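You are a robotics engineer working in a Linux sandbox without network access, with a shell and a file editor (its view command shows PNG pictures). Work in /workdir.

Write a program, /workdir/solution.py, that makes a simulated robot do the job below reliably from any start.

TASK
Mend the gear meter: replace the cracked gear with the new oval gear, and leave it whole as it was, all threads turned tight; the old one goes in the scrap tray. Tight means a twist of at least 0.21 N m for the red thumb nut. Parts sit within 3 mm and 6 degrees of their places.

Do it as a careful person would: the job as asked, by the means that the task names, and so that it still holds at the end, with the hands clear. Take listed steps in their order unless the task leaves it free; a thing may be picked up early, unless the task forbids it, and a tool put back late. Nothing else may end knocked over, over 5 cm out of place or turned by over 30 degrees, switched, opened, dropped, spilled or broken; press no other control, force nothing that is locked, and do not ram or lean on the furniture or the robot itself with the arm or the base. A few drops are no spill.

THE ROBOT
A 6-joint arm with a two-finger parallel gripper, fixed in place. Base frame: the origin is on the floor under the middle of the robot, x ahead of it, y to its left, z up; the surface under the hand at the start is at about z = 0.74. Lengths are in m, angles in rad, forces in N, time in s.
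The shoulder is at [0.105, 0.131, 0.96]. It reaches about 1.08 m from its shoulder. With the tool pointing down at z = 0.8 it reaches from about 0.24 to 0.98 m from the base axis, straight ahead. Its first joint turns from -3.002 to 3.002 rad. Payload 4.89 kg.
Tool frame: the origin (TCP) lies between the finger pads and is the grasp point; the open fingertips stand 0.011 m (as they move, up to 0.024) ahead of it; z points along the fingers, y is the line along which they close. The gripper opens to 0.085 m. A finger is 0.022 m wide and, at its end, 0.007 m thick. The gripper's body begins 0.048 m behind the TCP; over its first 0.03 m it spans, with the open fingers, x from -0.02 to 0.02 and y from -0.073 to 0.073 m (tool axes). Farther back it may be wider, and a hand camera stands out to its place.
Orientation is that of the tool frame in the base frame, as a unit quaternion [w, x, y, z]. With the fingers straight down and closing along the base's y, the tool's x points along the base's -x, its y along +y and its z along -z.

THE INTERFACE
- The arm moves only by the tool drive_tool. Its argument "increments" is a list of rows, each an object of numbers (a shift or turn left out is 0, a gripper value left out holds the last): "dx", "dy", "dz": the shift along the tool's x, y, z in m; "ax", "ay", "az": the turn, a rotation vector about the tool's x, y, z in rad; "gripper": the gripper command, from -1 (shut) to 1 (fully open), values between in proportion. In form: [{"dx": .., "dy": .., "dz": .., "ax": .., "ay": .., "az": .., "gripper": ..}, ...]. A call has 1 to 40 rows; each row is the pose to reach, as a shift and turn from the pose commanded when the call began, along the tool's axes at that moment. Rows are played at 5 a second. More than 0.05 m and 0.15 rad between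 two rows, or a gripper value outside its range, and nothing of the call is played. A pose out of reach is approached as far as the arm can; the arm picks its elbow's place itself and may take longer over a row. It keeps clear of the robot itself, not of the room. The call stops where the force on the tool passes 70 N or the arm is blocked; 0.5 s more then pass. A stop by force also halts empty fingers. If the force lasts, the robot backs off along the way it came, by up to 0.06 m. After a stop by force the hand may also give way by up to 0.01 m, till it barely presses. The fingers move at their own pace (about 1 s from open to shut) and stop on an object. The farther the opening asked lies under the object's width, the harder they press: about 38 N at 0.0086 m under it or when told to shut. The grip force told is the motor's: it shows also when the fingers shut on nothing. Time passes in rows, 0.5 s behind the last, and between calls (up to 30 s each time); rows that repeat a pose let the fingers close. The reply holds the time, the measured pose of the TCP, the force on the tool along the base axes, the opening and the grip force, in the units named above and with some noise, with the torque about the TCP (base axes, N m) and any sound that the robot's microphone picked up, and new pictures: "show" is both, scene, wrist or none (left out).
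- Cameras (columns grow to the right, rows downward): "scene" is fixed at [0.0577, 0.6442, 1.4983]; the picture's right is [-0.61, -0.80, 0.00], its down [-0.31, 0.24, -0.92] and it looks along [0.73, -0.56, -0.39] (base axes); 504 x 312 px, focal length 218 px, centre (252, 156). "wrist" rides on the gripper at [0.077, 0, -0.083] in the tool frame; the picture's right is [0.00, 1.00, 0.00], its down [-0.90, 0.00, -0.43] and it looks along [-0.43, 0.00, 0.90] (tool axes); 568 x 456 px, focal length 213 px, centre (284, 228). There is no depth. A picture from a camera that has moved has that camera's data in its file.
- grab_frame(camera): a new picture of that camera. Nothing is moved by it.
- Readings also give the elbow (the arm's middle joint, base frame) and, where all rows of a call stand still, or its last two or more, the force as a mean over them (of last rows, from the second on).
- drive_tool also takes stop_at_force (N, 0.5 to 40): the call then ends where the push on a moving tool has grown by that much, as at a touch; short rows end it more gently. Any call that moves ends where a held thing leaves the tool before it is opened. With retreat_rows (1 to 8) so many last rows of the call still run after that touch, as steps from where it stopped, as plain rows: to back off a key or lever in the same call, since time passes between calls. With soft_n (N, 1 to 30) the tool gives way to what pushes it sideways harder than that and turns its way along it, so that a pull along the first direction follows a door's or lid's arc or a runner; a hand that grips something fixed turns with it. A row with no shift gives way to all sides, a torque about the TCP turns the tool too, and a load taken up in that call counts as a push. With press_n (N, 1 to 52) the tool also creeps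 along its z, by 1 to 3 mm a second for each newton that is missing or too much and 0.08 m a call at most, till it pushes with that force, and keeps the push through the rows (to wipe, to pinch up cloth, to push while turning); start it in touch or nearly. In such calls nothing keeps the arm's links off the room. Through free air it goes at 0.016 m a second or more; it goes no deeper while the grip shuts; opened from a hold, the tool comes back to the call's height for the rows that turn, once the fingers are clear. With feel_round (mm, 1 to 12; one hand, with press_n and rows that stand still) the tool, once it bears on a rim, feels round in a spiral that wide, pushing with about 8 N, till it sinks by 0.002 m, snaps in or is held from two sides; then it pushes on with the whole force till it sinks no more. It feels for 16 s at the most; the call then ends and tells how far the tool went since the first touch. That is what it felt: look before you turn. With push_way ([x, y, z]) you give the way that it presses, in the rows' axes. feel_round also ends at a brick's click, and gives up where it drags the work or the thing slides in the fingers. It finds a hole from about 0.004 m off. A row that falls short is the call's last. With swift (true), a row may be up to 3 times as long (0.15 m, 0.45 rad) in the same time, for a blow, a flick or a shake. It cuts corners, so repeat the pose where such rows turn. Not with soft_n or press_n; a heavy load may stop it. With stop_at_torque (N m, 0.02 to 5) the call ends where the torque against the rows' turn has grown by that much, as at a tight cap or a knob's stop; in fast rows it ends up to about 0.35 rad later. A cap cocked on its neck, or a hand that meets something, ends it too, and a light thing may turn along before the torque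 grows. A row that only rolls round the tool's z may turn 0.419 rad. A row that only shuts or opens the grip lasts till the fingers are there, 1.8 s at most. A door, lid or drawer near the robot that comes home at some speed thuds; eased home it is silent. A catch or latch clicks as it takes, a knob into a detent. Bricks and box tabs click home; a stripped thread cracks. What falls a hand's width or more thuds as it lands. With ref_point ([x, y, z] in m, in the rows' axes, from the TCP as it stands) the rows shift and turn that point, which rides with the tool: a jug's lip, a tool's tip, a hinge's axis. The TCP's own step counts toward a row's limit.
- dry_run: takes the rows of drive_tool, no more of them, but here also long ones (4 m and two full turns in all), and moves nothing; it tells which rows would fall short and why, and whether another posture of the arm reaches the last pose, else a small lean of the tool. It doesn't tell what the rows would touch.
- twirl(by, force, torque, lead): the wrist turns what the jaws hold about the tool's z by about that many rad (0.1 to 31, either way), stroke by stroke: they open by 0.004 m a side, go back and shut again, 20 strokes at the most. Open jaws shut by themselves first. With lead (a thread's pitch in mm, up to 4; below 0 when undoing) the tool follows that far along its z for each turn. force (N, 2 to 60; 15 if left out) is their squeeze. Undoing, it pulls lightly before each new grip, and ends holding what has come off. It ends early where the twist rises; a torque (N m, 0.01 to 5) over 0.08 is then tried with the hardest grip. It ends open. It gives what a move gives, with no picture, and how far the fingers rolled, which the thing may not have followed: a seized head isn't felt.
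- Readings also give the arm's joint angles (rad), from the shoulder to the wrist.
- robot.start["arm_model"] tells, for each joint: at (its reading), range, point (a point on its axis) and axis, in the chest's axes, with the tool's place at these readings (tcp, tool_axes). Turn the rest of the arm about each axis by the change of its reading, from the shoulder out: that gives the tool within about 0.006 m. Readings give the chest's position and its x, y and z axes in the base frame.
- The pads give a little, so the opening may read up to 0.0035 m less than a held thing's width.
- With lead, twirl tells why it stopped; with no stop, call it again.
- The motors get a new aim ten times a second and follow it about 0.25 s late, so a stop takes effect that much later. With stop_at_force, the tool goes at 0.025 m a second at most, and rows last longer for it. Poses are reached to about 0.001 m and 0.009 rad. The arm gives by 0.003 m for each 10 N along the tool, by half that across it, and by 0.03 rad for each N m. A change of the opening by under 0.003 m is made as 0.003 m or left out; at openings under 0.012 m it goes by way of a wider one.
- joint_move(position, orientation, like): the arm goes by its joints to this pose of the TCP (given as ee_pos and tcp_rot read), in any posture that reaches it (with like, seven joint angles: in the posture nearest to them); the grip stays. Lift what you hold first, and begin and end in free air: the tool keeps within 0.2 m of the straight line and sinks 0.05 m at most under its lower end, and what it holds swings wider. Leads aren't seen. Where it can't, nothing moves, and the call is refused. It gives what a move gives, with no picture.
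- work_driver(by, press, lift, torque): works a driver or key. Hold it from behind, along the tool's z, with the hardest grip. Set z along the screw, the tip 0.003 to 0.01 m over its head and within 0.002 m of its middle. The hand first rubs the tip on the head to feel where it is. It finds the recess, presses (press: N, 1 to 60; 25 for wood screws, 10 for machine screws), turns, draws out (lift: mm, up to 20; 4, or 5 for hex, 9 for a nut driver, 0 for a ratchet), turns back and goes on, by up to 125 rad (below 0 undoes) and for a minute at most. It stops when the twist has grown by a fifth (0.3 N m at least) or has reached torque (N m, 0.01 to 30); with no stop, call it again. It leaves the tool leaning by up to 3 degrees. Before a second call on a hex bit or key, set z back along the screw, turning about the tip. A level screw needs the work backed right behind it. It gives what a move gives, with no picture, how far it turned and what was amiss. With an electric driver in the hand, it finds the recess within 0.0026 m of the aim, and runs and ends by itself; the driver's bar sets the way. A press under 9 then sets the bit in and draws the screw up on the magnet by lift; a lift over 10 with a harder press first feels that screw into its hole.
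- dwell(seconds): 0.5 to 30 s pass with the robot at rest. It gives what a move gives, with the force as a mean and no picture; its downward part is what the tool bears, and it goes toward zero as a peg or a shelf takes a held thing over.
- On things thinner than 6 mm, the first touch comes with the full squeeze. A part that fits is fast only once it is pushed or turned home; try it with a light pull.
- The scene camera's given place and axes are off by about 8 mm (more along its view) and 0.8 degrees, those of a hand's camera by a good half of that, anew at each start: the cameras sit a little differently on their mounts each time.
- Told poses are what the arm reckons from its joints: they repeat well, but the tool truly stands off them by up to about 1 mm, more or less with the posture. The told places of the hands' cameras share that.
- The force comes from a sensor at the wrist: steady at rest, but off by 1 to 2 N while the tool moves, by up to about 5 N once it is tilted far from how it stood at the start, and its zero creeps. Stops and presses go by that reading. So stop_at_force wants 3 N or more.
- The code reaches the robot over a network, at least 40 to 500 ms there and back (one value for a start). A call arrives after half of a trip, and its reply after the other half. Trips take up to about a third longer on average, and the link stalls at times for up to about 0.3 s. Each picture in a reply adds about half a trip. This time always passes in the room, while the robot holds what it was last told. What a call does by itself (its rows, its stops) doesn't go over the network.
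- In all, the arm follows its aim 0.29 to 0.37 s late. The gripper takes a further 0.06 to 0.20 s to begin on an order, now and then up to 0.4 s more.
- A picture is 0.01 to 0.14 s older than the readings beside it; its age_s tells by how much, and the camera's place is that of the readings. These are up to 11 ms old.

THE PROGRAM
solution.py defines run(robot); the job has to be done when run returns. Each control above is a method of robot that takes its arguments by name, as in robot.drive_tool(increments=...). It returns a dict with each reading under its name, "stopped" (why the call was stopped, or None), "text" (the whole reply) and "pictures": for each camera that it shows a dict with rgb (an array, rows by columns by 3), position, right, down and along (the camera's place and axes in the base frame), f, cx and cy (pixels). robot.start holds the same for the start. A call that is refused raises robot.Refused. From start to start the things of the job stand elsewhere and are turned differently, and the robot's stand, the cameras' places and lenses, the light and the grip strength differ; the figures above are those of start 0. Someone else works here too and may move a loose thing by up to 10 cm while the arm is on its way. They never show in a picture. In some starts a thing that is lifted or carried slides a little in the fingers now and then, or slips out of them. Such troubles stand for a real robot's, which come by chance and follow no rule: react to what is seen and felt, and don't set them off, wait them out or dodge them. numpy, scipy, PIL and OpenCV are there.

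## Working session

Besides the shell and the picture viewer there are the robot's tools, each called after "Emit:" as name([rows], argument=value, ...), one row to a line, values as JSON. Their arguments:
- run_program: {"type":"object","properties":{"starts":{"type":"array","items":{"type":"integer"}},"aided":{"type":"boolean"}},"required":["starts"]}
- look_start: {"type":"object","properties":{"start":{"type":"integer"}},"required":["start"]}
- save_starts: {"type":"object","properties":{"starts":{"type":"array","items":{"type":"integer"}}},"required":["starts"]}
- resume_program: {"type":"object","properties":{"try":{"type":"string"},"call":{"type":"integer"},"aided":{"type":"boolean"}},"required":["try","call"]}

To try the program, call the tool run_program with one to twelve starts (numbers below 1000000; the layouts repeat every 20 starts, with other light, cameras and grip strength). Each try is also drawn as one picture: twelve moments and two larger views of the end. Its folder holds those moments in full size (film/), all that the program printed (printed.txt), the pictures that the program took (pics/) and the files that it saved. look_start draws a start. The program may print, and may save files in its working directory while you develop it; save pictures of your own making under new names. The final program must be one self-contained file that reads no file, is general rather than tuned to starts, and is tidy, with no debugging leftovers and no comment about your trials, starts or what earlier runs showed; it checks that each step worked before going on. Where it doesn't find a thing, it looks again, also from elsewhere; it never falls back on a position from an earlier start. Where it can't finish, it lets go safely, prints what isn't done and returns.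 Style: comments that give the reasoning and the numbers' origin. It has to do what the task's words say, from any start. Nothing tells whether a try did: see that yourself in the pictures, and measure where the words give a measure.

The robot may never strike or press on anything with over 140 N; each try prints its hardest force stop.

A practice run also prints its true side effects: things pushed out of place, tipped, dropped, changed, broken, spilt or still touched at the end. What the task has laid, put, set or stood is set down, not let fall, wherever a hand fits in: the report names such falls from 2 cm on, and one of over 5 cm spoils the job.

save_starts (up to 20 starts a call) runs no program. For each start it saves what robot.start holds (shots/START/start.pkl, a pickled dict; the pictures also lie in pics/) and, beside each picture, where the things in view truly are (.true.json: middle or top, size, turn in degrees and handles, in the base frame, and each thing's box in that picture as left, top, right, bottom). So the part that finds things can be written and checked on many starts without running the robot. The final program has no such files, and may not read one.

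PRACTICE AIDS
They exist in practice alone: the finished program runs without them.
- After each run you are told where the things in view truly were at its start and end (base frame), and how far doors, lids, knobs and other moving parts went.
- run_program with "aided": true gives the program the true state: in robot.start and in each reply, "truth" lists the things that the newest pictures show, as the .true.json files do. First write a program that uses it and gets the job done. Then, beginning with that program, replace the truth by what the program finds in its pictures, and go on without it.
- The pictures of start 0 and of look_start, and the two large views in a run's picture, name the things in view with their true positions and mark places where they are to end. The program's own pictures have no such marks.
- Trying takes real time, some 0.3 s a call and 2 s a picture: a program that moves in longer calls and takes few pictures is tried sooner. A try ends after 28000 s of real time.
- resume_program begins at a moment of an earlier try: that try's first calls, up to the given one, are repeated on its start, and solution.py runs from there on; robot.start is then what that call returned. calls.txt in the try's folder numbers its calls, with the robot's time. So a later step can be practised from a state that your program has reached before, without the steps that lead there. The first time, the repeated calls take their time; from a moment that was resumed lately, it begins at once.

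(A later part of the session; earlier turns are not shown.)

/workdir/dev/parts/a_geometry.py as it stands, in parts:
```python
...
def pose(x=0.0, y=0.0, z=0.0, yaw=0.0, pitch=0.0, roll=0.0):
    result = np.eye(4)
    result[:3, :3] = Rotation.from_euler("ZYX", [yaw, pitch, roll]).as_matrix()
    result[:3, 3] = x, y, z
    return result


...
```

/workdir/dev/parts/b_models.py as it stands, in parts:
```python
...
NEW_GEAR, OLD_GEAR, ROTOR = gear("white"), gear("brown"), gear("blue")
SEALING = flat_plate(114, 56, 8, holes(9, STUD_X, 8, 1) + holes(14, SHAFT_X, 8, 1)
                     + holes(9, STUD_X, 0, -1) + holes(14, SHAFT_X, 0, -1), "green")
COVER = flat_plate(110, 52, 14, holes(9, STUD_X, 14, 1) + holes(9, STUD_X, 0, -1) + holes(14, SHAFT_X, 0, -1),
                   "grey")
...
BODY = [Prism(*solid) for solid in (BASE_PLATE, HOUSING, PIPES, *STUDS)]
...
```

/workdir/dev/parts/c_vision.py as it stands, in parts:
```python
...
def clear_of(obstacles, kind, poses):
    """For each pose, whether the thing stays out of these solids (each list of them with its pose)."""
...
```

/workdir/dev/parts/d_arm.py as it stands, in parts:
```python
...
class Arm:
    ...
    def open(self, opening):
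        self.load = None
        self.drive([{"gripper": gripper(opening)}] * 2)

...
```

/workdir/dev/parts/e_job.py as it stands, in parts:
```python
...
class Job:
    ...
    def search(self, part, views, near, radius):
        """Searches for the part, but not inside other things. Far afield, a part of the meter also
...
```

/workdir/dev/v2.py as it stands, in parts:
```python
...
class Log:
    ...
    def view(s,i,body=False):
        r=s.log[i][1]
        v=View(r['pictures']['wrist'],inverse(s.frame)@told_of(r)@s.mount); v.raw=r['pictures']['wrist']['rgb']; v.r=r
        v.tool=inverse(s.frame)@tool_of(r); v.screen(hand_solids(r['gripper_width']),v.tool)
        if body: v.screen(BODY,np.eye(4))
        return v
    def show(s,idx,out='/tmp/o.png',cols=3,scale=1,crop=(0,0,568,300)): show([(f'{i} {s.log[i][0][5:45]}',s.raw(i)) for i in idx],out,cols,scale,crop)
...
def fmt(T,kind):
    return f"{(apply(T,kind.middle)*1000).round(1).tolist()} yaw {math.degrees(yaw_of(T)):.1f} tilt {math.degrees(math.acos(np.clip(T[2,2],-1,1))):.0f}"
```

```bash
cd /workdir; head -c 28000 dev/parts/e_job*
```

```text
# ---------------------------------------------------------------- the job

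BENCH_HEIGHT = 0.74
QUARTER = math.pi / 2
SLACK = 0.012  # how much wider than a part the fingers open
TIGHT, AMPLY_TIGHT = 0.23, 0.33  # N m: the 0.21 asked plus the sensor's noise, and half as much again
PITCH, TURNS_ON_STUD = 1.25 * MM, 6
NUT_SEAT, NUT_LOOSE = 70 * MM, 77.8 * MM  # the nut's foot when tight, and resting on the thread's start
STROKE = 1.2  # rad, half to each side: farther round, the fingers would meet the counter head
CAMERA_UP, CAMERA_DOWN = math.radians(-55), math.radians(30)  # tilts at which the hand just clears the bench
# Camera places (x, y, z, heading) in the meter's frame. Opposite headings and wide shifts let the
# camera's mounting error be told from the meter's own pose.
OVERVIEWS = [(0.05, -0.19, 0.34, QUARTER), (-0.2, -0.02, 0.34, QUARTER), (0.12, -0.02, 0.34, QUARTER)]
CLOSE_UPS = [(0.03, 0.0, 0.21, math.pi), (0.0, -0.03, 0.21, QUARTER), (-0.02, 0.06, 0.24, 0.0),
             (-0.02, -0.08, 0.22, 0.0), (-0.04, 0.0, 0.21, 0.0)]
FAR_VIEWS = [(-0.25, -0.22, 0.34, QUARTER), (0.3, -0.2, 0.34, QUARTER)]


class Part:
    """A loose thing: where it was last seen, where it belongs, and where to lay it meanwhile."""

    def __init__(self, name, kind, seat=None, wish=(0.0, -0.2)):
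        self.name, self.kind, self.seat, self.wish = name, kind, seat, wish
        self.pose = seat  # None until it has been seen
        self.sure = seat is not None  # it sits on the meter, where nobody moves it
        self.tumbled = False  # it may lie anyhow
        self.held = None  # its pose in the tool's frame
        self.misses = 0  # grasps that failed since it was last taken


def is_upright(placed):
    return placed[2, 2] > 0.9999


def lowest(kind, placed):
    return apply(placed, kind.shape.corners)[:, 2].min()


def screwed_down(nut):
    return pose(nut.seat[0, 3], 0, NUT_SEAT)


def nut_grasp(placed, heading):
    """The fingers round a nut on its stud, their tips level with the underside of its head."""
    return hand(*placed[:2, 3], placed[2, 3] + 5.5 * MM + tip_reach(0.028), heading)


class Job:
    def __init__(self, robot):
        self.arm = Arm(robot)
        self.nuts = [Part(f"{name} nut", NUT, pose(side * STUD_X * MM, 0, NUT_LOOSE), (side * 0.035, -0.205))
                     for name, side in (("left", -1), ("right", 1))]
        for nut in self.nuts:
            nut.pose = screwed_down(nut)
        # Each plate leaves in a direction of its own, so that none is carried over another.
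        self.plates = [Part("counter head", COUNTER, pose(z=0.064), (-0.135, -0.125)),
                       Part("bearing cover", COVER, pose(z=0.050), (0.135, -0.125)),
                       Part("sealing plate", SEALING, pose(z=0.042), (0.0, -0.125))]
        self.old, self.new = Part("cracked gear", OLD_GEAR), Part("new gear", NEW_GEAR)
        self.rotor, self.tray = Part("magnet rotor", ROTOR), Part("scrap tray", SCRAP_TRAY)
        self.parts = self.nuts + self.plates + [self.old, self.new, self.rotor, self.tray]
        self.roomy_spot = None  # where a tumbled part was taken to be turned up
        self.first_views = []  # the bench before anything was laid on it

    # ------------------------------------------------------------ finding things

    def obstacles(self, but=None):
        return [(BODY, np.eye(4))] + [(part.kind.shape.solids, part.pose) for part in self.parts
                                     if part is not but and part.pose is not None and not part.tumbled]

    def screened(self, view, but):
        for solids, placed in self.obstacles(but):
            view.screen(solids, placed)
        return view

    def find_meter(self):
        """Looks over the bench, from other directions if need be, and makes the meter the work frame."""
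        arm = self.arm
        bearing = bearing_of_red(arm.reply["pictures"]["scene"], BENCH_HEIGHT)  # the nuts and the scrap tray
        if bearing is None:
            bearing = math.atan2(arm.reply["ee_pos"][1], arm.reply["ee_pos"][0])
        for turn, radius in ((0, 0.55), (0.3, 0.58), (0.2, 0.68), (-0.3, 0.55), (-0.8, 0.55), (0, 0.48),
                             (0.8, 0.55)):
            arm.frame = pose(z=BENCH_HEIGHT, yaw=bearing + turn - QUARTER)
            view = arm.look_from(0, radius, 0.42, QUARTER)
            rough = search(METER, [view], pose(0, radius + 0.05), 0.35)
            if rough is None or rough.match < 0.4 or rough.colour < 0.6:
                continue
            # The leaflet shows the meter too; a picture of it fails from a second side.
            view = arm.look_from(rough.pose[0, 3], rough.pose[1, 3] - 0.03, 0.34, QUARTER)
            close = search(METER, [view], rough.pose, 0.04)
            if close is not None and close.match > 0.5 and close.colour > 0.6:
                facing = pose(yaw=0 if close.pose[:2, 1] @ close.pose[:2, 3] > 0 else math.pi)
                arm.frame = arm.frame @ pose(*close.pose[:2, 3], 0, yaw_of(close.pose)) @ facing
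                if self.calibrate(facing):
                    return
        raise Failure("the meter isn't in sight")

    def calibrate(self, facing):
        """Fits the camera's mounting error and the meter's pose together, over eight pictures.
        facing is the half turn, if any, that the counter head's display makes in the work frame."""
        arm = self.arm
        views = [arm.look_from(*place) for place in OVERVIEWS + CLOSE_UPS]
        values, match = fit_camera(views, facing)
        if match < 0.5:
            return False
        self.plates[0].pose = self.plates[0].seat = self.plates[0].seat @ facing
        shift = pose(*values[6:8], 0, values[8])
        arm.mount, arm.frame = twist(values[:6]), arm.frame @ shift
        for view in views:
            view.camera = inverse(shift) @ view.camera @ arm.mount
        self.first_views = [self.screened(view, None) for view in views[:len(OVERVIEWS)]]
        for part in (self.tray, self.new):
            part.pose = self.sight(part, self.first_views, np.eye(4), 0.42)
        return True

    def search(self, part, views, near, radius):
        """Searches for the part, but not inside other things. Far afield, a part of the meter also
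        isn't where its colour was from the start: leads, plugs and the leaflet share those colours."""
        obstacles, kind = self.obstacles(part), part.kind
        stranger = radius > 0.2 and kind in (NUT, SEALING, COUNTER, OLD_GEAR)
        twins = [other.pose for other in self.parts if other.kind is kind and other is not part]

        def possible(poses):
            clear = clear_of(obstacles, kind, poses)
            for twin in twins:  # the other nut, which might also be fitted a little too high
                clear &= np.linalg.norm(poses[:, :2, 3] - twin[:2, 3], axis=1) > 0.018
            return clear & (colour_share(kind, self.first_views, poses) < 0.5) if stranger else clear

        return search(kind, views, near, radius, part.tumbled, possible)

    def sight(self, part, views, near, radius):
        """The part's pose if these views show it beyond doubt, else None."""
        kind = part.kind
        seen = self.search(part, views, near, radius)
        # True sightings match by 0.6 to 0.9; chance ones less, or only on a few edges.
        least_evidence = 0.05 * len(kind.shape.points) * len(views)
        if seen is None or seen.match < 0.52 or seen.colour < 0.55 or seen.evidence < least_evidence:
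            return None
        placed = seen.pose
        if kind is SEALING and placed[2, 2] < 0:  # both of its faces are alike
            placed = placed @ pose(z=kind.height, roll=math.pi)
        return self.levelled(part, views, placed)

    def levelled(self, part, views, placed):
        """A part that is upright within what the fit can tell is fitted again as level; and if that
        puts it within 2.5 mm of the bench, again as standing on it."""
        kind = part.kind
        if placed[2, 2] < math.cos(0.05 if kind.plate else 0.2):
            return placed
        level = pose(*(apply(placed, kind.middle) - kind.middle), yaw_of(placed))
        level = Sighting(kind, views, level, LEVEL).pose
        if abs(level[2, 3]) < 2.5 * MM:
            level = Sighting(kind, views, pose(*level[:2, 3], 0, yaw_of(level)), FLAT).pose
        return level

    def views_of(self, part, places):
        return [self.screened(self.arm.look_from(*place), part) for place in places]

    def look_at(self, part):
        """Pictures from over its last known place: from four sides if it has tumbled."""
        x, y, _ = apply(part.pose, part.kind.middle)
        if part.tumbled:  # the hand comes no nearer to the leaflet at the back than the part is
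            return self.views_of(part, [(x + dx, min(y + dy, max(y, 0.08)), z) for dx, dy, z in (
                (-0.08, -0.06, 0.27), (0.03, -0.07, 0.27), (0.02, 0.05, 0.27), (-0.04, 0.0, 0.24))])
        return self.views_of(part, [(x, y, 0.21), (x - 0.07, y - 0.02, 0.21)])

    def find(self, part):
        """Locates a part from close by: first where it was, then lying anyhow, then all over the bench."""
        near_seat = part.tumbled and part.seat is not None and np.linalg.norm((part.pose - part.seat)[:2, 3]) < 0.02
        if near_seat and self.seated(part, part.seat):  # it may have slid back down its studs
            return ()
        searches = 0
        for _ in range(10):
            if part.pose is not None:
                views = self.look_at(part)
                before, found = part.pose, self.sight(part, views, part.pose, 0.16 if part.tumbled else 0.12)
                if found is not None:
                    moved = np.linalg.norm((apply(found, part.kind.middle) - apply(before, part.kind.middle))[:2])
                    centred = moved < (0.04 if part.tumbled else 0.02)
                    part.pose, part.tumbled = found, not is_upright(found)
                    if centred:
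                        return views
                    continue
                if not part.tumbled and part is not self.tray:
                    part.tumbled = True
                    continue
            if searches == 2:
                break
            places = OVERVIEWS + FAR_VIEWS if searches else OVERVIEWS
            seen = self.search(part, self.views_of(part, places), np.eye(4), 0.45)
            part.pose, searches = seen and seen.pose, searches + 1
        raise Failure(f"the {part.name} isn't to be found")

    def choose_spot(self, wish, half_length, half_width):
        """The bare piece of bench of this size that is nearest to wish, in front of the meter."""
        cell = 2 * MM
        xs, ys = np.meshgrid(np.arange(-0.45, 0.5, cell), np.arange(-0.4, 0.0, cell))
        bare = np.zeros(xs.shape, np.uint8)
        for place in OVERVIEWS[:1] + FAR_VIEWS:
            bare |= bare_bench(self.arm.look_from(*place), xs, ys).astype(np.uint8)
            for solids, placed in self.obstacles():  # the cover is hard to tell from the bench
                corners = apply(placed, np.concatenate([solid.corners for solid in solids]))[:, :2]
                cv2.fillConvexPoly(bare, cv2.convexHull(((corners - (xs[0, 0], ys[0, 0])) / cell).astype(np.int32)), 0)
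            box = np.ones((2 * round(half_width / cell) + 1, 2 * round(half_length / cell) + 1))
            free = (cv2.erode(bare, box, borderValue=0) > 0) & (ys < -0.06 - half_width)
            if free.any():
                best = np.where(free, np.hypot(xs - wish[0], ys - wish[1]), np.inf).argmin()
                return np.array([xs.flat[best], ys.flat[best]])
        raise Failure("there is no room on the bench")

    # ------------------------------------------------------------ taking hold

    def closing_lines(self, part):
        """Every grip of the part as it lies: its point, the direction across and its width."""
        turn = part.pose[:3, :3]
        for point, axis, width in part.kind.grips:
            if axis != "round":
                across = [turn[:, "xyz".index(axis)]]
            elif abs(turn[2, 2]) > 0.8:  # the nut's own turn means nothing
                first = np.cross(turn[:, 2], (1, 0, 0) if part.kind is NUT else turn[:, 0])
                across = [Rotation.from_rotvec(turn[:, 2] * math.radians(angle)).apply(first)
                          for angle in (0, 30, -30, 60, -60, 90)]
            else:
                across = [np.cross(turn[:, 2], (0, 0, 1))]
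            for line in across:
                yield apply(part.pose, point), line / np.linalg.norm(line), width

    def deepest_grasp(self, part, point, width, heading, tilt, lean):
        """The tool's pose, so turned, that has point deepest between the pads and touches nothing,
        whether the fingers are open or shut; None if there is none. The fingertips stay above the
        part's lowest point, so that it can be set down again."""
        turned = hand(*point, heading, tilt, lean)
        if not self.arm.can_turn_to(turned):
            return None
        skin = np.r_[hand_points(width + SLACK), hand_points(width)]
        checks = [(solids, inverse(placed), skin, 1.2 * MM) for solids, placed in self.obstacles(part)]
        # Only the pads may touch the part itself, and they shift a tumbled plate as they close.
        checks.append((part.kind.shape.solids, inverse(part.pose), hand_points(width + 3 * MM),
                       -4 * MM if part.kind.plate else 0.8 * MM))
        floor = max(lowest(part.kind, part.pose), 0) + 1.4 * MM
        for aside in (0, -5, 5, -9, 9):
            for depth in np.arange(14, 1.9, -0.5):
                grasp = turned @ pose(aside * MM, 0, depth * MM - tip_reach(width))
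                if apply(grasp, skin)[:, 2].min() > floor and all(
                        solid.depth(apply(back @ grasp, points)).max() < -gap
                        for solids, back, points, gap in checks for solid in solids):
                    return grasp
        return None

    def plan_grasp(self, part):
        """The plainest grasp from above that has room; after a miss, the next one."""
        found = []
        for tilt in np.radians((0, -20, 20, -40)):
            for point, across, width in self.closing_lines(part):
                if abs(across[2]) > 0.72:
                    continue
                # Of the two ways round, first the one with the camera to the left or toward the robot.
                for line in sorted((across, -across), key=lambda line: line[0] - line[1]):
                    lean = np.clip(math.asin(line[2]), -0.45, 0.45)
                    grasp = self.deepest_grasp(part, point, width, math.atan2(-line[0], line[1]), tilt, lean)
                    if grasp is not None:
                        found.append((grasp, width))
                        break
                if len(found) > part.misses // 2:
                    return found[-1]
        if not found or part.misses >= 6:
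            self.rake(part)
            raise Trouble("the fingers had no room, so it was drawn out")
        return found[part.misses // 2 % len(found)]

    def rake(self, part):
        """Drags a part 4 cm toward open bench, with the shut fingertips pressed on its top."""
        arm, solids = self.arm, part.kind.shape.solids
        middle = apply(part.pose, part.kind.middle)
        back, down = inverse(part.pose), np.array([[0, 0, -1.0]])
        top = middle + (0, 0, 1 - min(solid.entry(apply(back, middle + (0, 0, 1)), down @ part.pose[:3, :3])[0]
                                      for solid in solids))
        angles = np.arange(12) * math.pi / 6
        ways = 0.04 * np.c_[np.cos(angles), np.sin(angles), 0 * angles]
        way = ways[np.argmin(np.max([solid.depth(apply(inverse(placed), middle + ways))
                                     for solids, placed in self.obstacles(part) for solid in solids], axis=0))]
        for tilt in np.radians((0, -20, -40)):
            for heading in math.atan2(way[1], way[0]) + np.array([0, QUARTER, -QUARTER, math.pi]):
                touch = self.deepest_grasp(part, top + (0, 0, 5 * MM), 0.0, heading, tilt, 0)
                if touch is not None:
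                    arm.travel(pose(z=0.015) @ touch, opening=0.0)
                    part.tumbled, part.sure, part.misses = True, False, 0
                    if arm.feel(pose(z=-0.012) @ touch, 5):
                        arm.drive(arm.rows_to(pose(*way) @ arm.tool, 3 * MM), press_n=6)
                    return
        raise Failure(f"the fingers can't get at the {part.name}")

    def take(self, part, grasp, width, views=()):
        """Comes in along the fingers, after a last look whether the part is still there, and grips."""
        arm, kind = self.arm, part.kind
        top = apply(inverse(grasp) @ part.pose, kind.shape.corners)[:, 2].min()
        hover = grasp @ pose(z=-min(tip_reach(width) - top + 0.01, 0.045))
        arm.travel(hover, opening=width + SLACK, within=0.7 * MM)
        if views:
            view = self.screened(arm.look(), part)
            now = Sighting(kind, [view], part.pose, FLAT)
            if now.match < 0.4 or np.linalg.norm((now.pose - part.pose)[:3, 3]) > 4 * MM:
                raise Trouble("it has been moved")
            if is_upright(part.pose):
                better = self.levelled(part, [*views, view], part.pose)
                grasp, part.pose = pose(*(better - part.pose)[:3, 3]) @ grasp, better
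        part.misses += 1
        part.tumbled, part.sure = True, False  # from here on, a mishap may leave it anyhow
        if arm.feel(grasp, 6) and arm.miss(grasp)[0] > 3 * MM:
            raise Trouble("the fingers met something")
        arm.close_on(width)
        part.held = inverse(arm.tool) @ part.pose
        if is_upright(part.pose):  # the pads centre it, and square a plate
            part.held[1, 3] = 0
            squared = wrap(yaw_of(pose(pitch=math.pi) @ part.held), math.pi if kind.plate else 2 * math.pi)
            if kind.plate or kind is NUT:
                part.held = part.held @ pose(yaw=-squared)

    def clearance(self, start, end):
        """How high a part's underside must go on this way: 14 mm over the studs, or over the other parts."""
        line = np.linspace(start[:2, 3], end[:2, 3], 30)
        return STUD_TOP * MM + 0.014 if (np.abs(line) < (0.155, 0.085)).all(1).any() else 0.045

    def carry(self, part, goal):
        """Lifts the part, feeling for a catch while it may be on a stud, and takes it to above goal."""
        arm = self.arm
        under = lowest(part.kind, arm.tool @ part.held)
        height = self.clearance(arm.tool, goal)
        if height > under:
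            if under > 0.02 and arm.feel(pose(z=max(STUD_TOP * MM - under, 0) + 0.004) @ arm.tool, 12):
                raise Trouble("it is caught")
            arm.move(pose(z=height - lowest(part.kind, arm.tool @ part.held)) @ arm.tool)
        part.misses = 0
        arm.move(pose(z=max(height - lowest(part.kind, goal @ part.held), 0)) @ goal)

    def release(self, part):
        """Opens, and draws the fingers back along themselves."""
        arm = self.arm
        part.pose, part.held = arm.tool @ part.held, None
        arm.open(arm.opening + SLACK)
        arm.move(arm.tool @ pose(z=-0.035))

    def lower(self, part, goal):
        """Goes down to goal, where the part should bear, feeling its way for the last 25 mm and 10 beyond."""
        self.arm.move(pose(z=0.025) @ goal)
        if not self.arm.feel(pose(z=-0.01) @ goal, 5):
            raise Trouble("it found nothing to stand on")

    def resting(self, part, turned, spot, floor=0.0):
        """The tool's pose, so turned, that has the part on the floor with its middle at spot."""
        placed = turned @ part.held
        return pose(*(spot - apply(placed, part.kind.middle)[:2]), floor - lowest(part.kind, placed)) @ turned

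    def lay_down(self, part, spot):
        """Sets the part down in the best lie that the hand's tilt allows: upright if it can, else
        on its side with its top toward +x, which is where turning it up begins."""
        top = pose(pitch=math.pi)[:3, :3] @ part.held[:3, 2]  # its top's direction if the tool is vertical
        plain = top[2] > 0.999
        if abs(top[1]) > 0.7:  # a plate pinched by its faces: leant by 35 degrees, it tips onto its underside
            turned = hand(0, 0, 0, lean=math.copysign(0.6, top[1]))
        else:
            angle = math.atan2(top[0], top[2])
            lies = [0, math.pi] if part.kind.plate else [0, QUARTER, -QUARTER, math.pi]
            lie = next((lie for lie in lies if CAMERA_UP < wrap(angle - lie) < CAMERA_DOWN + 0.2), angle)
            turned = hand(0, 0, 0, math.pi if lie == -QUARTER else 0, min(wrap(angle - lie), CAMERA_DOWN))
        goal = self.resting(part, turned, spot)
        self.carry(part, goal)
        self.lower(part, goal)
        plain = plain and self.arm.miss(goal)[0] < 6 * MM
        self.release(part)
        part.tumbled = not plain
        if plain:
            part.pose = pose(*part.pose[:2, 3], 0, yaw_of(part.pose))
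        return plain

    # ------------------------------------------------------------ putting a tumbled part right

    def put_right(self, part, views):
        """One step toward upright: to a roomy spot and along x first, then over, grasp by grasp."""
        kind, placed, spot = part.kind, part.pose, self.roomy_spot
        middle, inverted = apply(placed, kind.middle), placed[2, 2] < -0.9
        # The direction in which the hand's body will lie: along a plate, or the way a toppled part points.
        way = (1, 0) if inverted and kind is NUT else placed[:2, 0] * np.sign(placed[0, 0]) if inverted else placed[:2, 2]
        heading = math.atan2(way[1], way[0])
        ready = spot is not None and np.linalg.norm(middle[:2] - spot) < 0.03 and abs(heading) < 0.5
        if ready and (inverted or (not kind.plate and abs(placed[2, 2]) < 0.5)):
            across = np.array([-math.sin(heading), math.cos(heading), 0])
            grips = [grip for grip in self.closing_lines(part) if abs(grip[1] @ across) > 0.95]
            for point, _, width in sorted(grips, key=lambda grip: -round(grip[0][0], 2)):
                grasp = self.deepest_grasp(part, point, width, heading, CAMERA_UP, 0)
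                if grasp is not None:
                    self.take(part, grasp, width, views)
                    return self.turn_over(part, point, spot) if kind.plate else self.lay_down(part, spot)
        self.roomy_spot = self.choose_spot((0.2, -0.23), 0.14, 0.07)
        self.take(part, *self.plan_grasp(part), views)
        self.lay_down(part, self.roomy_spot)

    def turn_over(self, part, point, spot):
        """Swings a plate, held near one end, by 120 degrees until its far end bears on the bench,
        then lowers the near end round that: the plate pivots between the pads and ends upright."""
        arm, steep = self.arm, math.radians(60)
        pivot = apply(inverse(arm.tool), point)
        goal = self.resting(part, hand(0, 0, 0, tilt=CAMERA_UP + math.pi - steep), spot)
        arm.move(pose(z=0.11) @ arm.tool)
        arm.move(pose(z=0.03) @ goal)
        self.lower(part, goal)
        corners = apply(arm.tool @ part.held, part.kind.shape.corners)
        foot, gripped = corners[corners[:, 2].argmin()] * (1, 0, 1), apply(arm.tool, pivot)
        waypoints = []
        for share in np.linspace(0, 1, 25)[1:]:
            at = foot + apply(pose(pitch=-steep * share), gripped - foot) - (0, 0, 2 * MM)
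            waypoints.append(hand(*at, tilt=(CAMERA_UP + math.pi - steep) * (1 - share ** 2)) @ pose(*-pivot))
        arm.drive(arm.rows_through(waypoints), stop_at_force=30)
        self.release(part)
        part.pose = pose(*spot)

    # ------------------------------------------------------------ moving a part to where it is wanted

    def bring(self, part, deliver, prepare=None, upright=True):
        """Finds the part, takes it and hands it to deliver, again and again if it gets away."""
        off_the_meter = not part.sure
        for _ in range(20):
            try:
                target = prepare() if prepare else None
                views = () if part.sure else self.find(part)
                if off_the_meter and part.sure:  # it fell into its place
                    return
                if upright and not is_upright(part.pose):
                    self.put_right(part, views)
                    continue
                self.take(part, *self.plan_grasp(part), views)
                if deliver(part, target):
                    return
            except Trouble as trouble:
                print(f"{part.name}: {trouble}; looking again")
                self.let_go(part)
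        raise Failure(f"the {part.name} keeps getting away")

    def let_go(self, part):
        """Frees the hand after a mishap: what it still holds is first lowered until it bears."""
        arm = self.arm
        try:
            if arm.load and part.held is not None:
                under = lowest(part.kind, arm.tool @ part.held)
                arm.feel(pose(z=-under - 0.01) @ arm.tool, 5)
        except Trouble:
            pass
        if part.held is not None:
            part.pose, part.held = arm.tool @ part.held, None
        arm.open(arm.opening + SLACK)
        arm.feel(arm.tool @ pose(z=-0.035), 15)

    def take_off(self, part):
        """From the meter to the bench."""
        half = part.kind.size[:2] / 2 + (0.015, 0.028)  # room for the fingers
        self.bring(part, self.lay_down, lambda: self.choose_spot(part.wish, *half))

    def check_hold(self, part):
        """Looks at the part between the fingers, where it may have slid or swung in the pads' plane.
        A change counts where it fits clearly better and exceeds the fit's scatter for that part."""
        arm, kind = self.arm, part.kind
        view, tool = arm.look(), arm.tool
        pivot = pose(*apply(part.held, kind.middle))

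        def changed(x, z, swing):
            return pivot @ pose(x, 0, z, pitch=swing) @ inverse(pivot) @ part.held

        def fitted(guess, shift, swing):
            return Sighting(kind, [view], tool @ changed(*guess), (shift, 0.5 * MM, shift, 0.01, swing, 0.01), tool)

        same = fitted((0, 0, 0), 0.7 * MM, 0.01)
        guesses = [(0, z, swing) for z in (0, -5 * MM, 5 * MM, 10 * MM) for swing in (0, -0.12, 0.12)]
        guesses += [(x, 0, 0) for x in (-5 * MM, 5 * MM)]
        seen = max((fitted(guess, 4 * MM, 0.1) for guess in guesses), key=lambda sighting: sighting.match)
        if seen.match > same.match + 0.05:
            x, _, z, _, swing, _ = untwist(inverse(tool @ pivot) @ seen.pose @ inverse(part.held) @ pivot)
            scatter = (1.3 * MM, 1.5 * MM, 0.02) if kind.plate else (3 * MM, 3 * MM, 0.12)
            part.held = changed(*(value * (abs(value) > limit) for value, limit in zip((x, z, swing), scatter)))
        return seen.match > 0.42

    def thread_on(self, part, seat):
        """Lowers the held part over its studs or shaft and lets go, if it goes most of the way down."""
        arm, kind = self.arm, part.kind
        mouth = (SHAFT_TOP if kind in (NEW_GEAR, ROTOR) else STUD_TOP) * MM - seat[2, 3]
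        if kind is not COUNTER and abs(wrap(heading_of(seat @ inverse(part.held)))) > QUARTER:
            part.held = part.held @ pose(yaw=math.pi)  # it fits either way round
        goal = seat @ inverse(part.held)
        if goal[2, 2] > -0.99 or abs(wrap(heading_of(goal), math.pi)) > 0.6:
            return False
        self.carry(part, goal)
        if not self.check_hold(part):
            return False
        goal = seat @ inverse(part.held)
        arm.move(pose(z=mouth + 7 * MM) @ goal, within=0.5 * MM)
        arm.feel(pose(z=-4 * MM) @ goal, 6)
        home = goal[2, 3] + min(mouth / 2, 6 * MM)  # a slide too small to be seen may leave it that short
        if arm.tool[2, 3] > home:  # it bears on a rim, or on the shoulder below the studs' thread
            a
```

```bash
cd /workdir; tail -c +28001 dev/parts/e_job*
```

```text
rm.drive([{}] * 5, press_n=10, feel_round=4)
        if arm.tool[2, 3] > home:
            return False
        self.release(part)
        return True

    def seated(self, part, seat):
        """Looks whether the part sits at seat; if so, it notes by how much it is turned."""
        part.pose, part.tumbled = seat, False
        seen = Sighting(part.kind, self.look_at(part), seat, LEVEL if not part.kind.plate else FREE)
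        off = untwist(inverse(seat) @ seen.pose)
        # Seen from above, heights come out up to 3.5 mm too large and tilts up to 0.035 rad.
        part.sure = (seen.match > 0.42 and seen.colour > 0.3 and np.linalg.norm(off[:2]) < 2.5 * MM
                     and abs(off[2] - MM) < 4 * MM and np.linalg.norm(off[3:5]) < 0.06)
        part.tumbled = not part.sure
        if part.sure and not part.kind.plate:
            part.pose = seat @ pose(yaw=off[5])
        return part.sure

    def put_on(self, part, seat):
        """From the bench to the meter. A part that won't go on is laid down and taken afresh."""
        def deliver(part, _):
            spot = part.pose[:2, 3] if part.pose[2, 3] < MM and part.pose[1, 3] < -0.11 else None
            if self.thread_on(part, seat):
                return self.seated(part, seat)
            print(f"{part.name}: it won't go on as it is held; taking it afresh")
            self.lay_down(part, room if spot is None else spot)
            return False

        room = self.choose_spot(part.wish, *(part.kind.size[:2] / 2 + (0.015, 0.028)))
        self.bring(part, deliver)

    # ------------------------------------------------------------ the gears

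    def identify_gears(self):
        """Tells the cracked brown gear from the blue rotor, and notes how the two mesh."""
        view = self.arm.look_from(-0.01, 0, 0.2)
        meshes = [(pose(side * SHAFT_X * MM, 0, POCKET_FLOOR * MM, yaw),
                   pose(-side * SHAFT_X * MM, 0, POCKET_FLOOR * MM, yaw + QUARTER))
                  for side in (-1, 1) for yaw in (0, QUARTER)]
        sightings = [[Sighting(kind, [view], seat, FLAT) for kind, seat in zip((OLD_GEAR, ROTOR), mesh)]
                     for mesh in meshes]
        best = np.argmax([old.evidence + rotor.evidence for old, rotor in sightings])
        if sightings[best][0].colour < 0.6:
            raise Failure("the cracked gear isn't in its pocket")
        for part, seat in zip((self.old, self.rotor), meshes[best]):
            part.pose, part.seat, part.sure = seat, seat, True
        self.new.seat = self.old.seat

    def scrap(self):
        """Sets the cracked gear down in the middle of the tray, and looks that it lies there."""
        arm, tray = self.arm, self.tray

        def deliver(part, _):
            turned = hand(0, 0, 0, wrap(yaw_of(tray.pose), math.pi))
            for _ in range(3):
                goal = self.resting(part, turned, tray.pose[:2, 3], 4 * MM)
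                self.carry(part, goal)
                now = self.sight(tray, [arm.look()], tray.pose, 0.12)
                if now is None or np.linalg.norm((now - tray.pose)[:2, 3]) < 0.008:
                    break
                tray.pose = now
            self.lower(part, goal)
            self.release(part)
            part.tumbled = False
            self.find(part)
            return (np.abs(apply(inverse(tray.pose) @ part.pose, part.kind.middle)) < (0.05, 0.035, 0.03)).all()

        self.bring(self.old, deliver, lambda: self.find(tray), upright=False)

    def true_up(self, part):
        """Turns a gear on its shaft until it is within 3.5 degrees of its place in the mesh."""
        for _ in range(4):
            if not self.seated(part, part.seat):
                self.put_on(part, part.seat)
            error = yaw_of(inverse(part.seat) @ part.pose)
            if abs(error) < 0.06:
                return
            grasp = hand(*part.seat[:2, 3], (POCKET_TOP + 2) * MM + tip_reach(0.0128), error / 2)
            try:
                self.take(part, grasp, 0.0128)
                self.arm.feel(hand(*grasp[:3, 3], -error / 2), 8)
                self.release(part)
            except Trouble:
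                self.let_go(part)
        raise Failure(f"the {part.name} stays out of mesh")

    # ------------------------------------------------------------ the nuts

    def go_to_nut(self, nut, heading):
        goal = nut_grasp(nut.pose, heading)
        self.arm.travel(pose(z=0.014) @ goal, opening=0.034, within=0.5 * MM)
        if self.arm.feel(goal, 6):
            raise Failure(f"the fingers don't get round the {nut.name}")
        self.arm.move(goal, within=0.7 * MM)

    def strokes(self, count, way, squeeze):
        """Grips, turns (way +1 is clockwise from above), opens and goes back, following the thread."""
        rise = way * PITCH * STROKE / (2 * math.pi)
        for first in range(0, count, 3):
            rows = []
            for stroke in range(min(3, count - first)):
                rows.append({"dz": stroke * rise, "gripper": gripper(squeeze)})
                rows += [{"dz": (stroke + i / 3) * rise, "az": way * STROKE * i / 3} for i in (1, 2, 3, 3)]
                rows.append({**rows[-1], "gripper": gripper(0.034)})
                rows += [{"dz": (stroke + 1) * rise, "az": way * STROKE * i / 3} for i in (2, 1, 0, 0)]
            if self.arm.drive(rows):
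                raise Failure("the hand was stopped while turning a nut")

    def unscrew(self, nut):
        """Turns the nut off its thread; a light pull then tells whether it is free."""
        arm = self.arm
        self.go_to_nut(nut, -STROKE / 2)
        self.strokes(3, -1, 0.018)
        self.strokes(math.ceil(TURNS_ON_STUD * 2 * math.pi / STROKE) - 2, -1, 0.024)
        for _ in range(8):
            arm.move(nut_grasp(nut.seat, -STROKE / 2))
            arm.drive([{"gripper": -1}] * 2)
            before = arm.reply["force"][2]
            arm.drive([{"dz": -3 * MM}] * 4)  # the arm gives, so a fast nut pulls back with about 10 N
            free = before - arm.reply["force"][2] < 4
            arm.drive([{"dz": 3 * MM}] * 2)
            arm.open(0.034)
            if free:
                nut.pose = nut.seat
                return
            self.strokes(4, -1, 0.018)
        raise Failure(f"the {nut.name} doesn't come off")

    def pull_up(self):
        """One stroke with the full grip, in steps. Returns the largest twist read at rest between them."""
        arm = self.arm
        zero = np.mean([arm.twist_reading([{}]) for _ in range(2)])
        arm.drive([{"gripper": -1}] * 2)
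        largest = 0
        for _ in range(8):
            largest = max(largest, arm.twist_reading([{"az": STROKE / 8}]) - zero)
            if largest >= AMPLY_TIGHT:
                break
        arm.open(0.034)
        return largest

    def tighten(self, nut):
        """Runs the nut down with a light grip, then pulls it up. The full grip slips at about twice
        the twist that is asked, which spares the thread; and since a slipping grip reads less than
        it has given, a few strokes that read over TIGHT count as much as one that reads far over."""
        arm, seat = self.arm, screwed_down(nut)
        self.go_to_nut(nut, STROKE / 2)
        self.strokes(math.floor(TURNS_ON_STUD * 2 * math.pi / STROKE) - 1, 1, 0.024)
        twists = []
        while max(twists, default=0) < AMPLY_TIGHT and sum(value > TIGHT for value in twists) < 3:
            if len(twists) == 16:
                raise Failure(f"the {nut.name} doesn't get tight")
            arm.move(nut_grasp(seat, STROKE / 2), within=0.7 * MM)
            twists.append(self.pull_up())
        print(f"{nut.name}: tightened to {max(twists):.2f} N m")
        arm.move(arm.tool @ pose(z=-0.03))
        if not self.seated(nut, seat):
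            raise Failure(f"the {nut.name} is tight but doesn't sit down")

    # ------------------------------------------------------------ all in order

    def steps(self):
        yield "find the meter", self.find_meter
        for nut in self.nuts:
            yield f"unscrew the {nut.name}", lambda nut=nut: (self.unscrew(nut), self.take_off(nut))
        for plate in self.plates:
            yield f"take off the {plate.name}", lambda plate=plate: self.take_off(plate)
        yield "put the cracked gear in the scrap tray", lambda: (self.identify_gears(), self.scrap())
        yield "fit the new gear", lambda: (self.put_on(self.new, self.new.seat), self.true_up(self.rotor),
                                           self.true_up(self.new))
        for plate in self.plates[::-1]:
            yield f"put back the {plate.name}", lambda plate=plate: self.put_on(plate, plate.seat)
        for nut in self.nuts:
            yield f"screw on the {nut.name}", lambda nut=nut: (self.put_on(nut, nut.seat), self.tighten(nut))

    def withdraw(self):
        """Sets down whatever is still held and raises the open hand."""
        arm = self.arm
        for part in self.parts:
            if part.held is not None:
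                self.let_go(part)
        if arm.opening < 0.03:
            arm.open(0.034)
        arm.move(pose(z=max(0.22 - arm.tool[2, 3], 0)) @ arm.tool)


def run(robot):
    job = Job(robot)
    steps = list(job.steps())
    try:
        while steps:
            steps[0][1]()
            print("done:", steps.pop(0)[0])
    except (Failure, Trouble, robot.Refused) as reason:
        print(f"Stopped, because {reason}. Not done: {'; '.join(name for name, _ in steps)}.")
    try:
        job.withdraw()
    except (Trouble, robot.Refused) as reason:
        print(f"The hand could not withdraw fully: {reason}.")
```

```bash
cd /workdir; cat dev/v2.py; cat dev/harness.py 2>/dev/null | head -120; ls dev; ls runs/020_start115 | head -30; grep -n "PIC" runs/020_start115/trace.txt | tail -30
```

```text
import sys,pickle,time
for f in ('a_geometry','b_models','c_vision','d_arm','e_job'): exec(compile(open(f'/workdir/dev/parts/{f}.py').read(),f,'exec'))
sys.path.insert(0,'/workdir/dev'); from showlog import show
np.set_printoptions(suppress=True,linewidth=160,precision=2)
def tool_of(r):
    q=r['tcp_rot']; T=np.eye(4); T[:3,:3]=Rotation.from_quat([q[1],q[2],q[3],q[0]]).as_matrix(); T[:3,3]=r['ee_pos']; return T
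def told_of(r):
    p=r['pictures']['wrist']; T=np.eye(4); T[:3,:3]=Rotation.from_matrix(np.c_[p['right'],p['down'],p['along']]).as_matrix(); T[:3,3]=p['position']; return T
class Log:
    def __init__(s,d):
        s.__dict__.update(pickle.load(open(f'/workdir/runs/{d}/log2.pkl','rb')))
    def raw(s,i): return s.log[i][1]['pictures']['wrist']['rgb']
    def view(s,i,body=False):
        r=s.log[i][1]
        v=View(r['pictures']['wrist'],inverse(s.frame)@told_of(r)@s.mount); v.raw=r['pictures']['wrist']['rgb']; v.r=r
        v.tool=inverse(s.frame)@tool_of(r); v.screen(hand_solids(r['gripper_width']),v.tool)
        if body: v.screen(BODY,np.eye(4))
        return v
    def show(s,idx,out='/tmp/o.png',cols=3,scale=1,crop=(0,0,568,300)): show([(f'{i} {s.log[i][0][5:45]}',s.raw(i)) for i in idx],out,cols,scale,crop)
def draw(v,kind,T,scale=3,pad=15):
    pts,px,n=v.edges(kind.shape,inverse(v.camera)@T)
    if not len(px): return np.zeros((9,9,3),np.uint8)
    lo=np.maximum(px.min(0).astype(int)-pad,0); hi=px.max(0).astype(int)+pad
    im=cv2.resize(np.ascontiguousarray(v.raw[lo[1]:hi[1],lo[0]:hi[0]]).astype(np.uint8),None,fx=scale,fy=scale,interpolation=cv2.INTER_CUBIC)
    for p in px: cv2.circle(im,tuple(np.round((p-lo+0.5)*scale-0.5).astype(int).tolist()),1,(0,255,255),-1)
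    return im
def fmt(T,kind):
    return f"{(apply(T,kind.middle)*1000).round(1).tolist()} yaw {math.degrees(yaw_of(T)):.1f} tilt {math.degrees(math.acos(np.clip(T[2,2],-1,1))):.0f}"


# ======== DEV HARNESS ========
import os,sys,pickle,contextlib,traceback,time
_run=run
CFG=%CFG%
class Proxy:
    def __init__(s,r): s.r=r; s.start=r.start; s.Refused=r.Refused; s.n=0; s.log=[]; s.job=None; s.hook=None; s.notes=[]; s.truth=False
    def drive_tool(s,**kw):
        f=sys._getframe(2); names=[]
        while f and len(names)<6:
            if f.f_code.co_name not in('<listcomp>','<lambda>','drive','wrapped'): names.append(f.f_code.co_name)
            f=f.f_back
        if s.hook: kw=s.hook(kw,names) or kw
        rep=s.r.drive_tool(**kw); s.n+=1; s.t=rep['time']; names=names[:4]
        a=s.job.arm; w,x,y,z=rep['tcp_rot']; T=inverse(a.frame)@twist(np.r_[rep['ee_pos'],Rotation.from_quat([x,y,z,w]).as_rotvec()])
        s.trace.write(f"{s.n} {rep['time']:.0f} {'<'.join(names)} {(T[:3,3]*1000).round(1).tolist()} h{math.degrees(heading_of(T)):.0f} t{math.degrees(math.acos(min(1,-T[2,2]))):.0f} F{rep['force']} w{rep['gripper_width']*1000:.1f} {(rep['stopped'] or '')[:50]}{' PIC%d'%len(s.log) if kw.get('show') else ''}\n"); s.trace.flush()
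        extra=[l for l in rep['text'].split('\n') if l.split(':')[0] not in KNOWN and l and not l.startswith('stopped in')]
        if extra and not kw.get('show'): say('text',extra)
        if kw.get('show'): s.log.append(('<'.join(names),{k:v for k,v in rep.items() if k!='text'}))
        return rep
KNOWN={'time','ee_pos','tcp_rot','force','mean force','torque','gripper_width','grasp_force','joint angles','elbow',"joints allow a turn about the tool's z of",'chest position','chest axes'}
def fmt(T,kind):
    return f"{(apply(T,kind.middle)*1000).round(1).tolist()} yaw {math.degrees(yaw_of(T)):.1f} tilt {math.degrees(math.acos(np.clip(T[2,2],-1,1))):.0f}"
def say(*a): print('   ',PX.n,*a)
def wrap_fn(owner,name,after,before=lambda *a:None):
    f=getattr(owner,name) if owner else globals()[name]
    def wrapped(*a,**k):
        b=before(*a); r=f(*a,**k); after(r,b,*a); return r
    setattr(owner,name,wrapped) if owner else globals().__setitem__(name,wrapped)
def run(robot):
    global PX
    PX=P=Proxy(robot); P.trace=open('trace.txt','w'); P.t=0
    seed=int(os.getcwd().split('start')[-1].split('_')[0]); rng=np.random.default_rng(seed); last=[]
    wrap_fn(Job,'__init__',lambda r,b,s,*a:setattr(P,'job',s))
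    wrap_fn(Sighting,'__init__',lambda r,b,s,*a:last.append(s))
    def a1(r,b,kind,views,near,radius,tumbled=False,*a):
        if radius!=0.03: say('search',kind.colour,len(views),'T' if tumbled else '',None if r is None else fmt(r.pose,kind)+' m%.2f c%.2f e%.3f'%(r.match,r.colour,r.evidence/len(views)/len(kind.shape.points)))
    wrap_fn(None,'search',a1)
    def a2(r,b,s,part):
        d=untwist(inverse(b)@part.held); P.notes.append(('hold',part.name,len(P.log)-1,b,part.held))
        if np.abs(d).max()>1e-6 or not r: say('HOLD',part.name,r,(d*1000).round(1))
    wrap_fn(Job,'check_hold',a2,lambda s,part:part.held)
    wrap_fn(Job,'seated',lambda r,b,s,part,seat:say('seated' if r else 'UNSEATED',part.name,(untwist(inverse(seat)@last[-1].pose)*1000).round(1).tolist(),'m%.2f c%.2f'%(last[-1].match,last[-1].colour)))
    wrap_fn(None,'fit_camera',lambda r,b,*a:say('cal',(r[0]*1000).round(1).tolist(),round(r[1],2),((P.job.arm.frame@pose(*r[0][6:8]))[:2,3]*1000).round(1)))
    wrap_fn(Job,'pull_up',lambda r,b,s:say('pull',round(r,2)))
    wrap_fn(Job,'lay_down',lambda r,b,s,part,spot:say('laid',part.name,r,fmt(part.pose,part.kind)))
    wrap_fn(Job,'let_go',lambda r,b,s,part:say('LOST',part.name,fmt(part.pose,part.kind)) if part.pose is not None else 0)
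    exec(CFG.get('code',''),dict(globals(),P=P,rng=rng,seed=seed,G=globals()))
    with open('out.txt','w',buffering=1) as f, contextlib.redirect_stdout(f):
        try: _run(P)
        except Exception: traceback.print_exc(file=f)
        print('END',P.n,P.t)
    a=P.job.arm
    pickle.dump(dict(log=P.log,notes=P.notes,frame=a.frame,mount=a.mount),open('log2.pkl','wb'))
aided.py
base.py
brief.sh
build.py
drops.py
harness.py
held.py
inj.py
mont.py
parts
showlog.py
sub.py
v2.py
vis.py
vis0.py
calls.txt
film
film.png
log2.pkl
out.txt
pics
printed.txt
solution.py
trace.txt
264:264 809 look<look_from<views_of<look_at [-92.0, -195.6, 187.0] h0 t0 F[0.2, 0.4, -0.7] w84.8  PIC60
266:266 813 look<look_from<views_of<look_at [-101.9, -75.7, 187.2] h-0 t0 F[-0.2, -0.2, -0.8] w84.8  PIC61
268:268 816 look<look_from<views_of<look_at [-161.5, -125.5, 156.5] h0 t0 F[0.5, -0.3, -0.6] w84.8  PIC62
271:271 826 look<take<bring<take_off [-200.3, -125.8, 52.1] h0 t0 F[0.4, -0.2, -0.3] w55.9  PIC63
282:282 855 look<look_from<choose_spot<bring [48.9, -112.4, 256.6] h89 t0 F[0.3, -0.6, -1.0] w85.3  PIC64
293:293 892 look<look_from<choose_spot<bring [49.5, -113.3, 256.5] h90 t0 F[1.1, -0.2, -0.7] w84.8  PIC65
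295:295 897 look<look_from<views_of<look_at [15.2, -90.7, 187.2] h0 t0 F[0.3, -0.3, -0.7] w84.8  PIC66
297:297 901 look<look_from<views_of<look_at [125.9, -101.7, 186.9] h-0 t0 F[0.4, 0.3, -1.1] w84.8  PIC67
299:299 905 look<look_from<views_of<look_at [115.4, 19.3, 186.5] h0 t0 F[0.2, -0.5, -0.8] w84.8  PIC68
301:301 908 look<look_from<views_of<look_at [55.4, -30.5, 158.1] h0 t0 F[0.5, -0.5, -0.5] w84.8  PIC69
303:303 920 look<look_from<views_of<find [49.7, -113.0, 257.3] h90 t0 F[0.9, -0.4, -1.2] w84.8  PIC70
305:305 925 look<look_from<views_of<find [-199.8, 56.5, 256.0] h90 t0 F[0.4, -0.5, -0.7] w84.8  PIC71
307:307 929 look<look_from<views_of<find [119.8, 57.6, 257.0] h90 t0 F[0.7, 0.4, -0.7] w84.8  PIC72
309:309 939 look<look_from<views_of<look_at [-127.8, 90.7, 187.1] h-0 t0 F[0.3, -0.6, -0.4] w84.8  PIC73
311:311 943 look<look_from<views_of<look_at [-18.8, 80.3, 186.6] h0 t0 F[0.5, -0.1, -0.8] w84.8  PIC74
313:313 946 look<look_from<views_of<look_at [-27.8, 150.0, 187.8] h-0 t0 F[0.1, -0.3, -0.4] w84.8  PIC75
315:315 950 look<look_from<views_of<look_at [-88.7, 150.9, 156.6] h-0 t0 F[0.6, -0.7, -0.9] w84.8  PIC76
317:317 960 look<look_from<views_of<find [50.3, -112.5, 257.8] h90 t0 F[0.8, 0.4, -1.0] w84.8  PIC77
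319:319 964 look<look_from<views_of<find [-200.4, 56.6, 257.7] h90 t0 F[0.3, -0.4, -1.0] w84.8  PIC78
321:321 969 look<look_from<views_of<find [120.5, 58.1, 257.4] h90 t0 F[0.6, 0.0, -0.8] w84.8  PIC79
323:323 974 look<look_from<views_of<find [-249.6, -143.7, 258.4] h90 t0 F[0.3, -0.2, -1.0] w84.8  PIC80
325:325 980 look<look_from<views_of<find [299.9, -124.5, 258.0] h90 t0 F[0.5, 0.1, -0.5] w84.8  PIC81
327:327 992 look<look_from<views_of<look_at [-167.5, -316.4, 187.0] h0 t0 F[0.8, -0.4, -0.9] w84.8  PIC82
329:329 996 look<look_from<views_of<look_at [-57.9, -326.4, 186.5] h0 t0 F[0.5, 0.1, -1.1] w84.8  PIC83
331:331 1000 look<look_from<views_of<look_at [-66.6, -206.3, 186.8] h-0 t0 F[0.1, -0.3, -1.0] w84.8  PIC84
333:333 1003 look<look_from<views_of<look_at [-127.3, -255.9, 157.3] h0 t0 F[0.8, -0.6, -0.5] w84.8  PIC85
335:335 1012 look<look_from<views_of<look_at [-126.8, -321.3, 185.9] h0 t0 F[0.9, -0.2, -0.8] w84.8  PIC86
337:337 1016 look<look_from<views_of<look_at [-17.1, -331.4, 188.2] h0 t0 F[0.5, 0.3, -0.8] w84.8  PIC87
339:339 1020 look<look_from<views_of<look_at [-26.6, -210.3, 186.4] h-0 t0 F[0.1, 0.0, -0.8] w84.8  PIC88
341:341 1023 look<look_from<views_of<look_at [-86.0, -261.9, 157.9] h0 t0 F[0.9, -0.7, -0.8] w84.8  PIC89
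```

```bash
cd /workdir; cat > /tmp/a.py <<'E'
exec(open('/workdir/dev/v2.py').read())
L=Log('020_start115')
L.show([66,67,68,69,70,72],cols=2)
E
python3 /tmp/a.py
```

```text
(no output)
```

View /tmp/o.png

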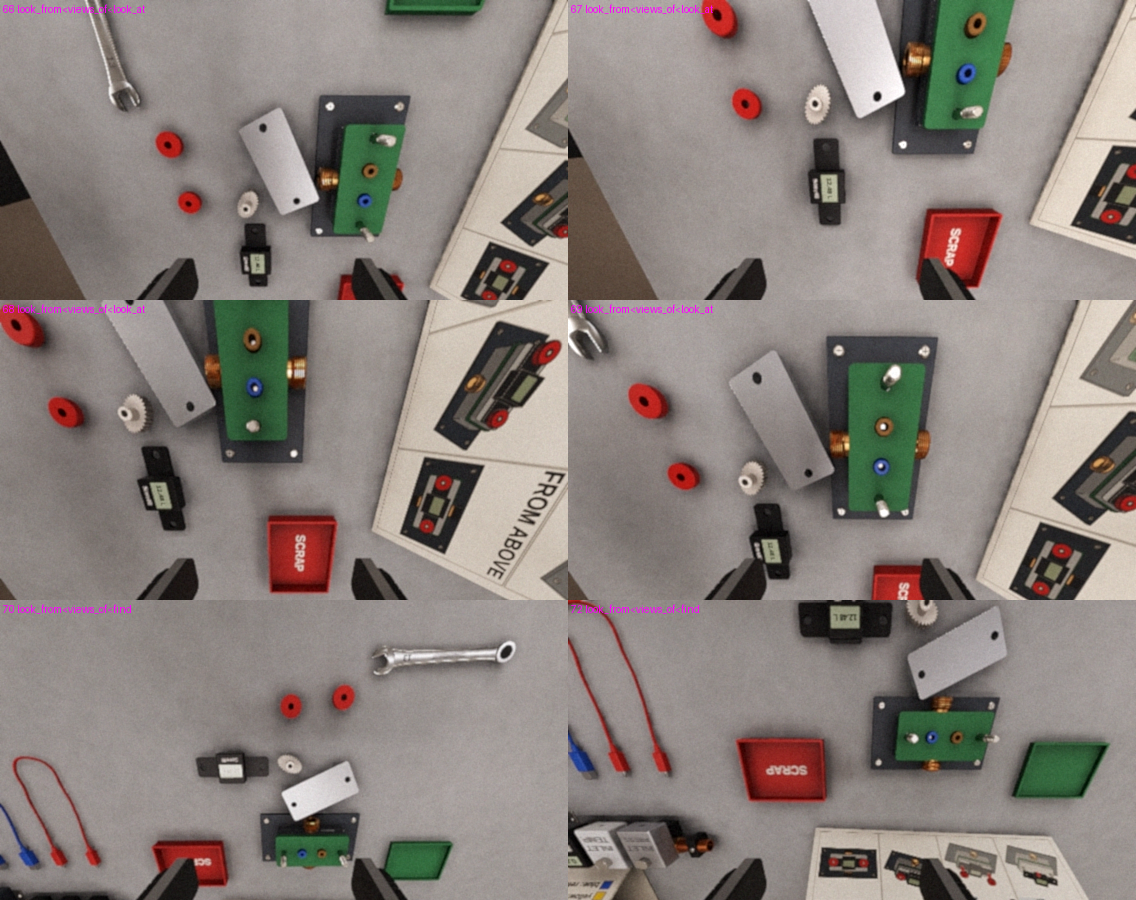

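```bash
cd /workdir; cat > /tmp/a.py <<'E'
exec(open('/workdir/dev/v2.py').read())
L=Log('020_start115')
vs=[L.view(i,True) for i in (66,67,68,69)]
near=pose(0.0187,-0.0307,0.1)
body=[(BODY,np.eye(4)),(SEALING.shape.solids,pose(z=0.042))]
gear=[(NEW_GEAR.shape.solids,pose(0.0227,-0.1017,0,math.radians(162.5)))]
for obs in (body,body+gear):
    t=time.time()
    r=search(COVER,vs,near,0.16,True,lambda p:clear_of(obs,COVER,p))
    print(r and (fmt(r.pose,COVER),r.match,r.colour,r.evidence/4/len(COVER.shape.points)),time.time()-t)
E
python3 /tmp/a.py
```

```text
('[-12.3, -88.5, 12.4] yaw 25.9 tilt 3', np.float64(0.7386724254304863), np.float64(1.0000001030999262), np.float64(0.16971451066676668)) 5.5923285484313965
('[-43.4, 147.3, 4.2] yaw 10.1 tilt 132', np.float64(0.43419398077001675), np.float64(1.0000001192092896), np.float64(0.030519268029117183)) 5.59389591217041
```

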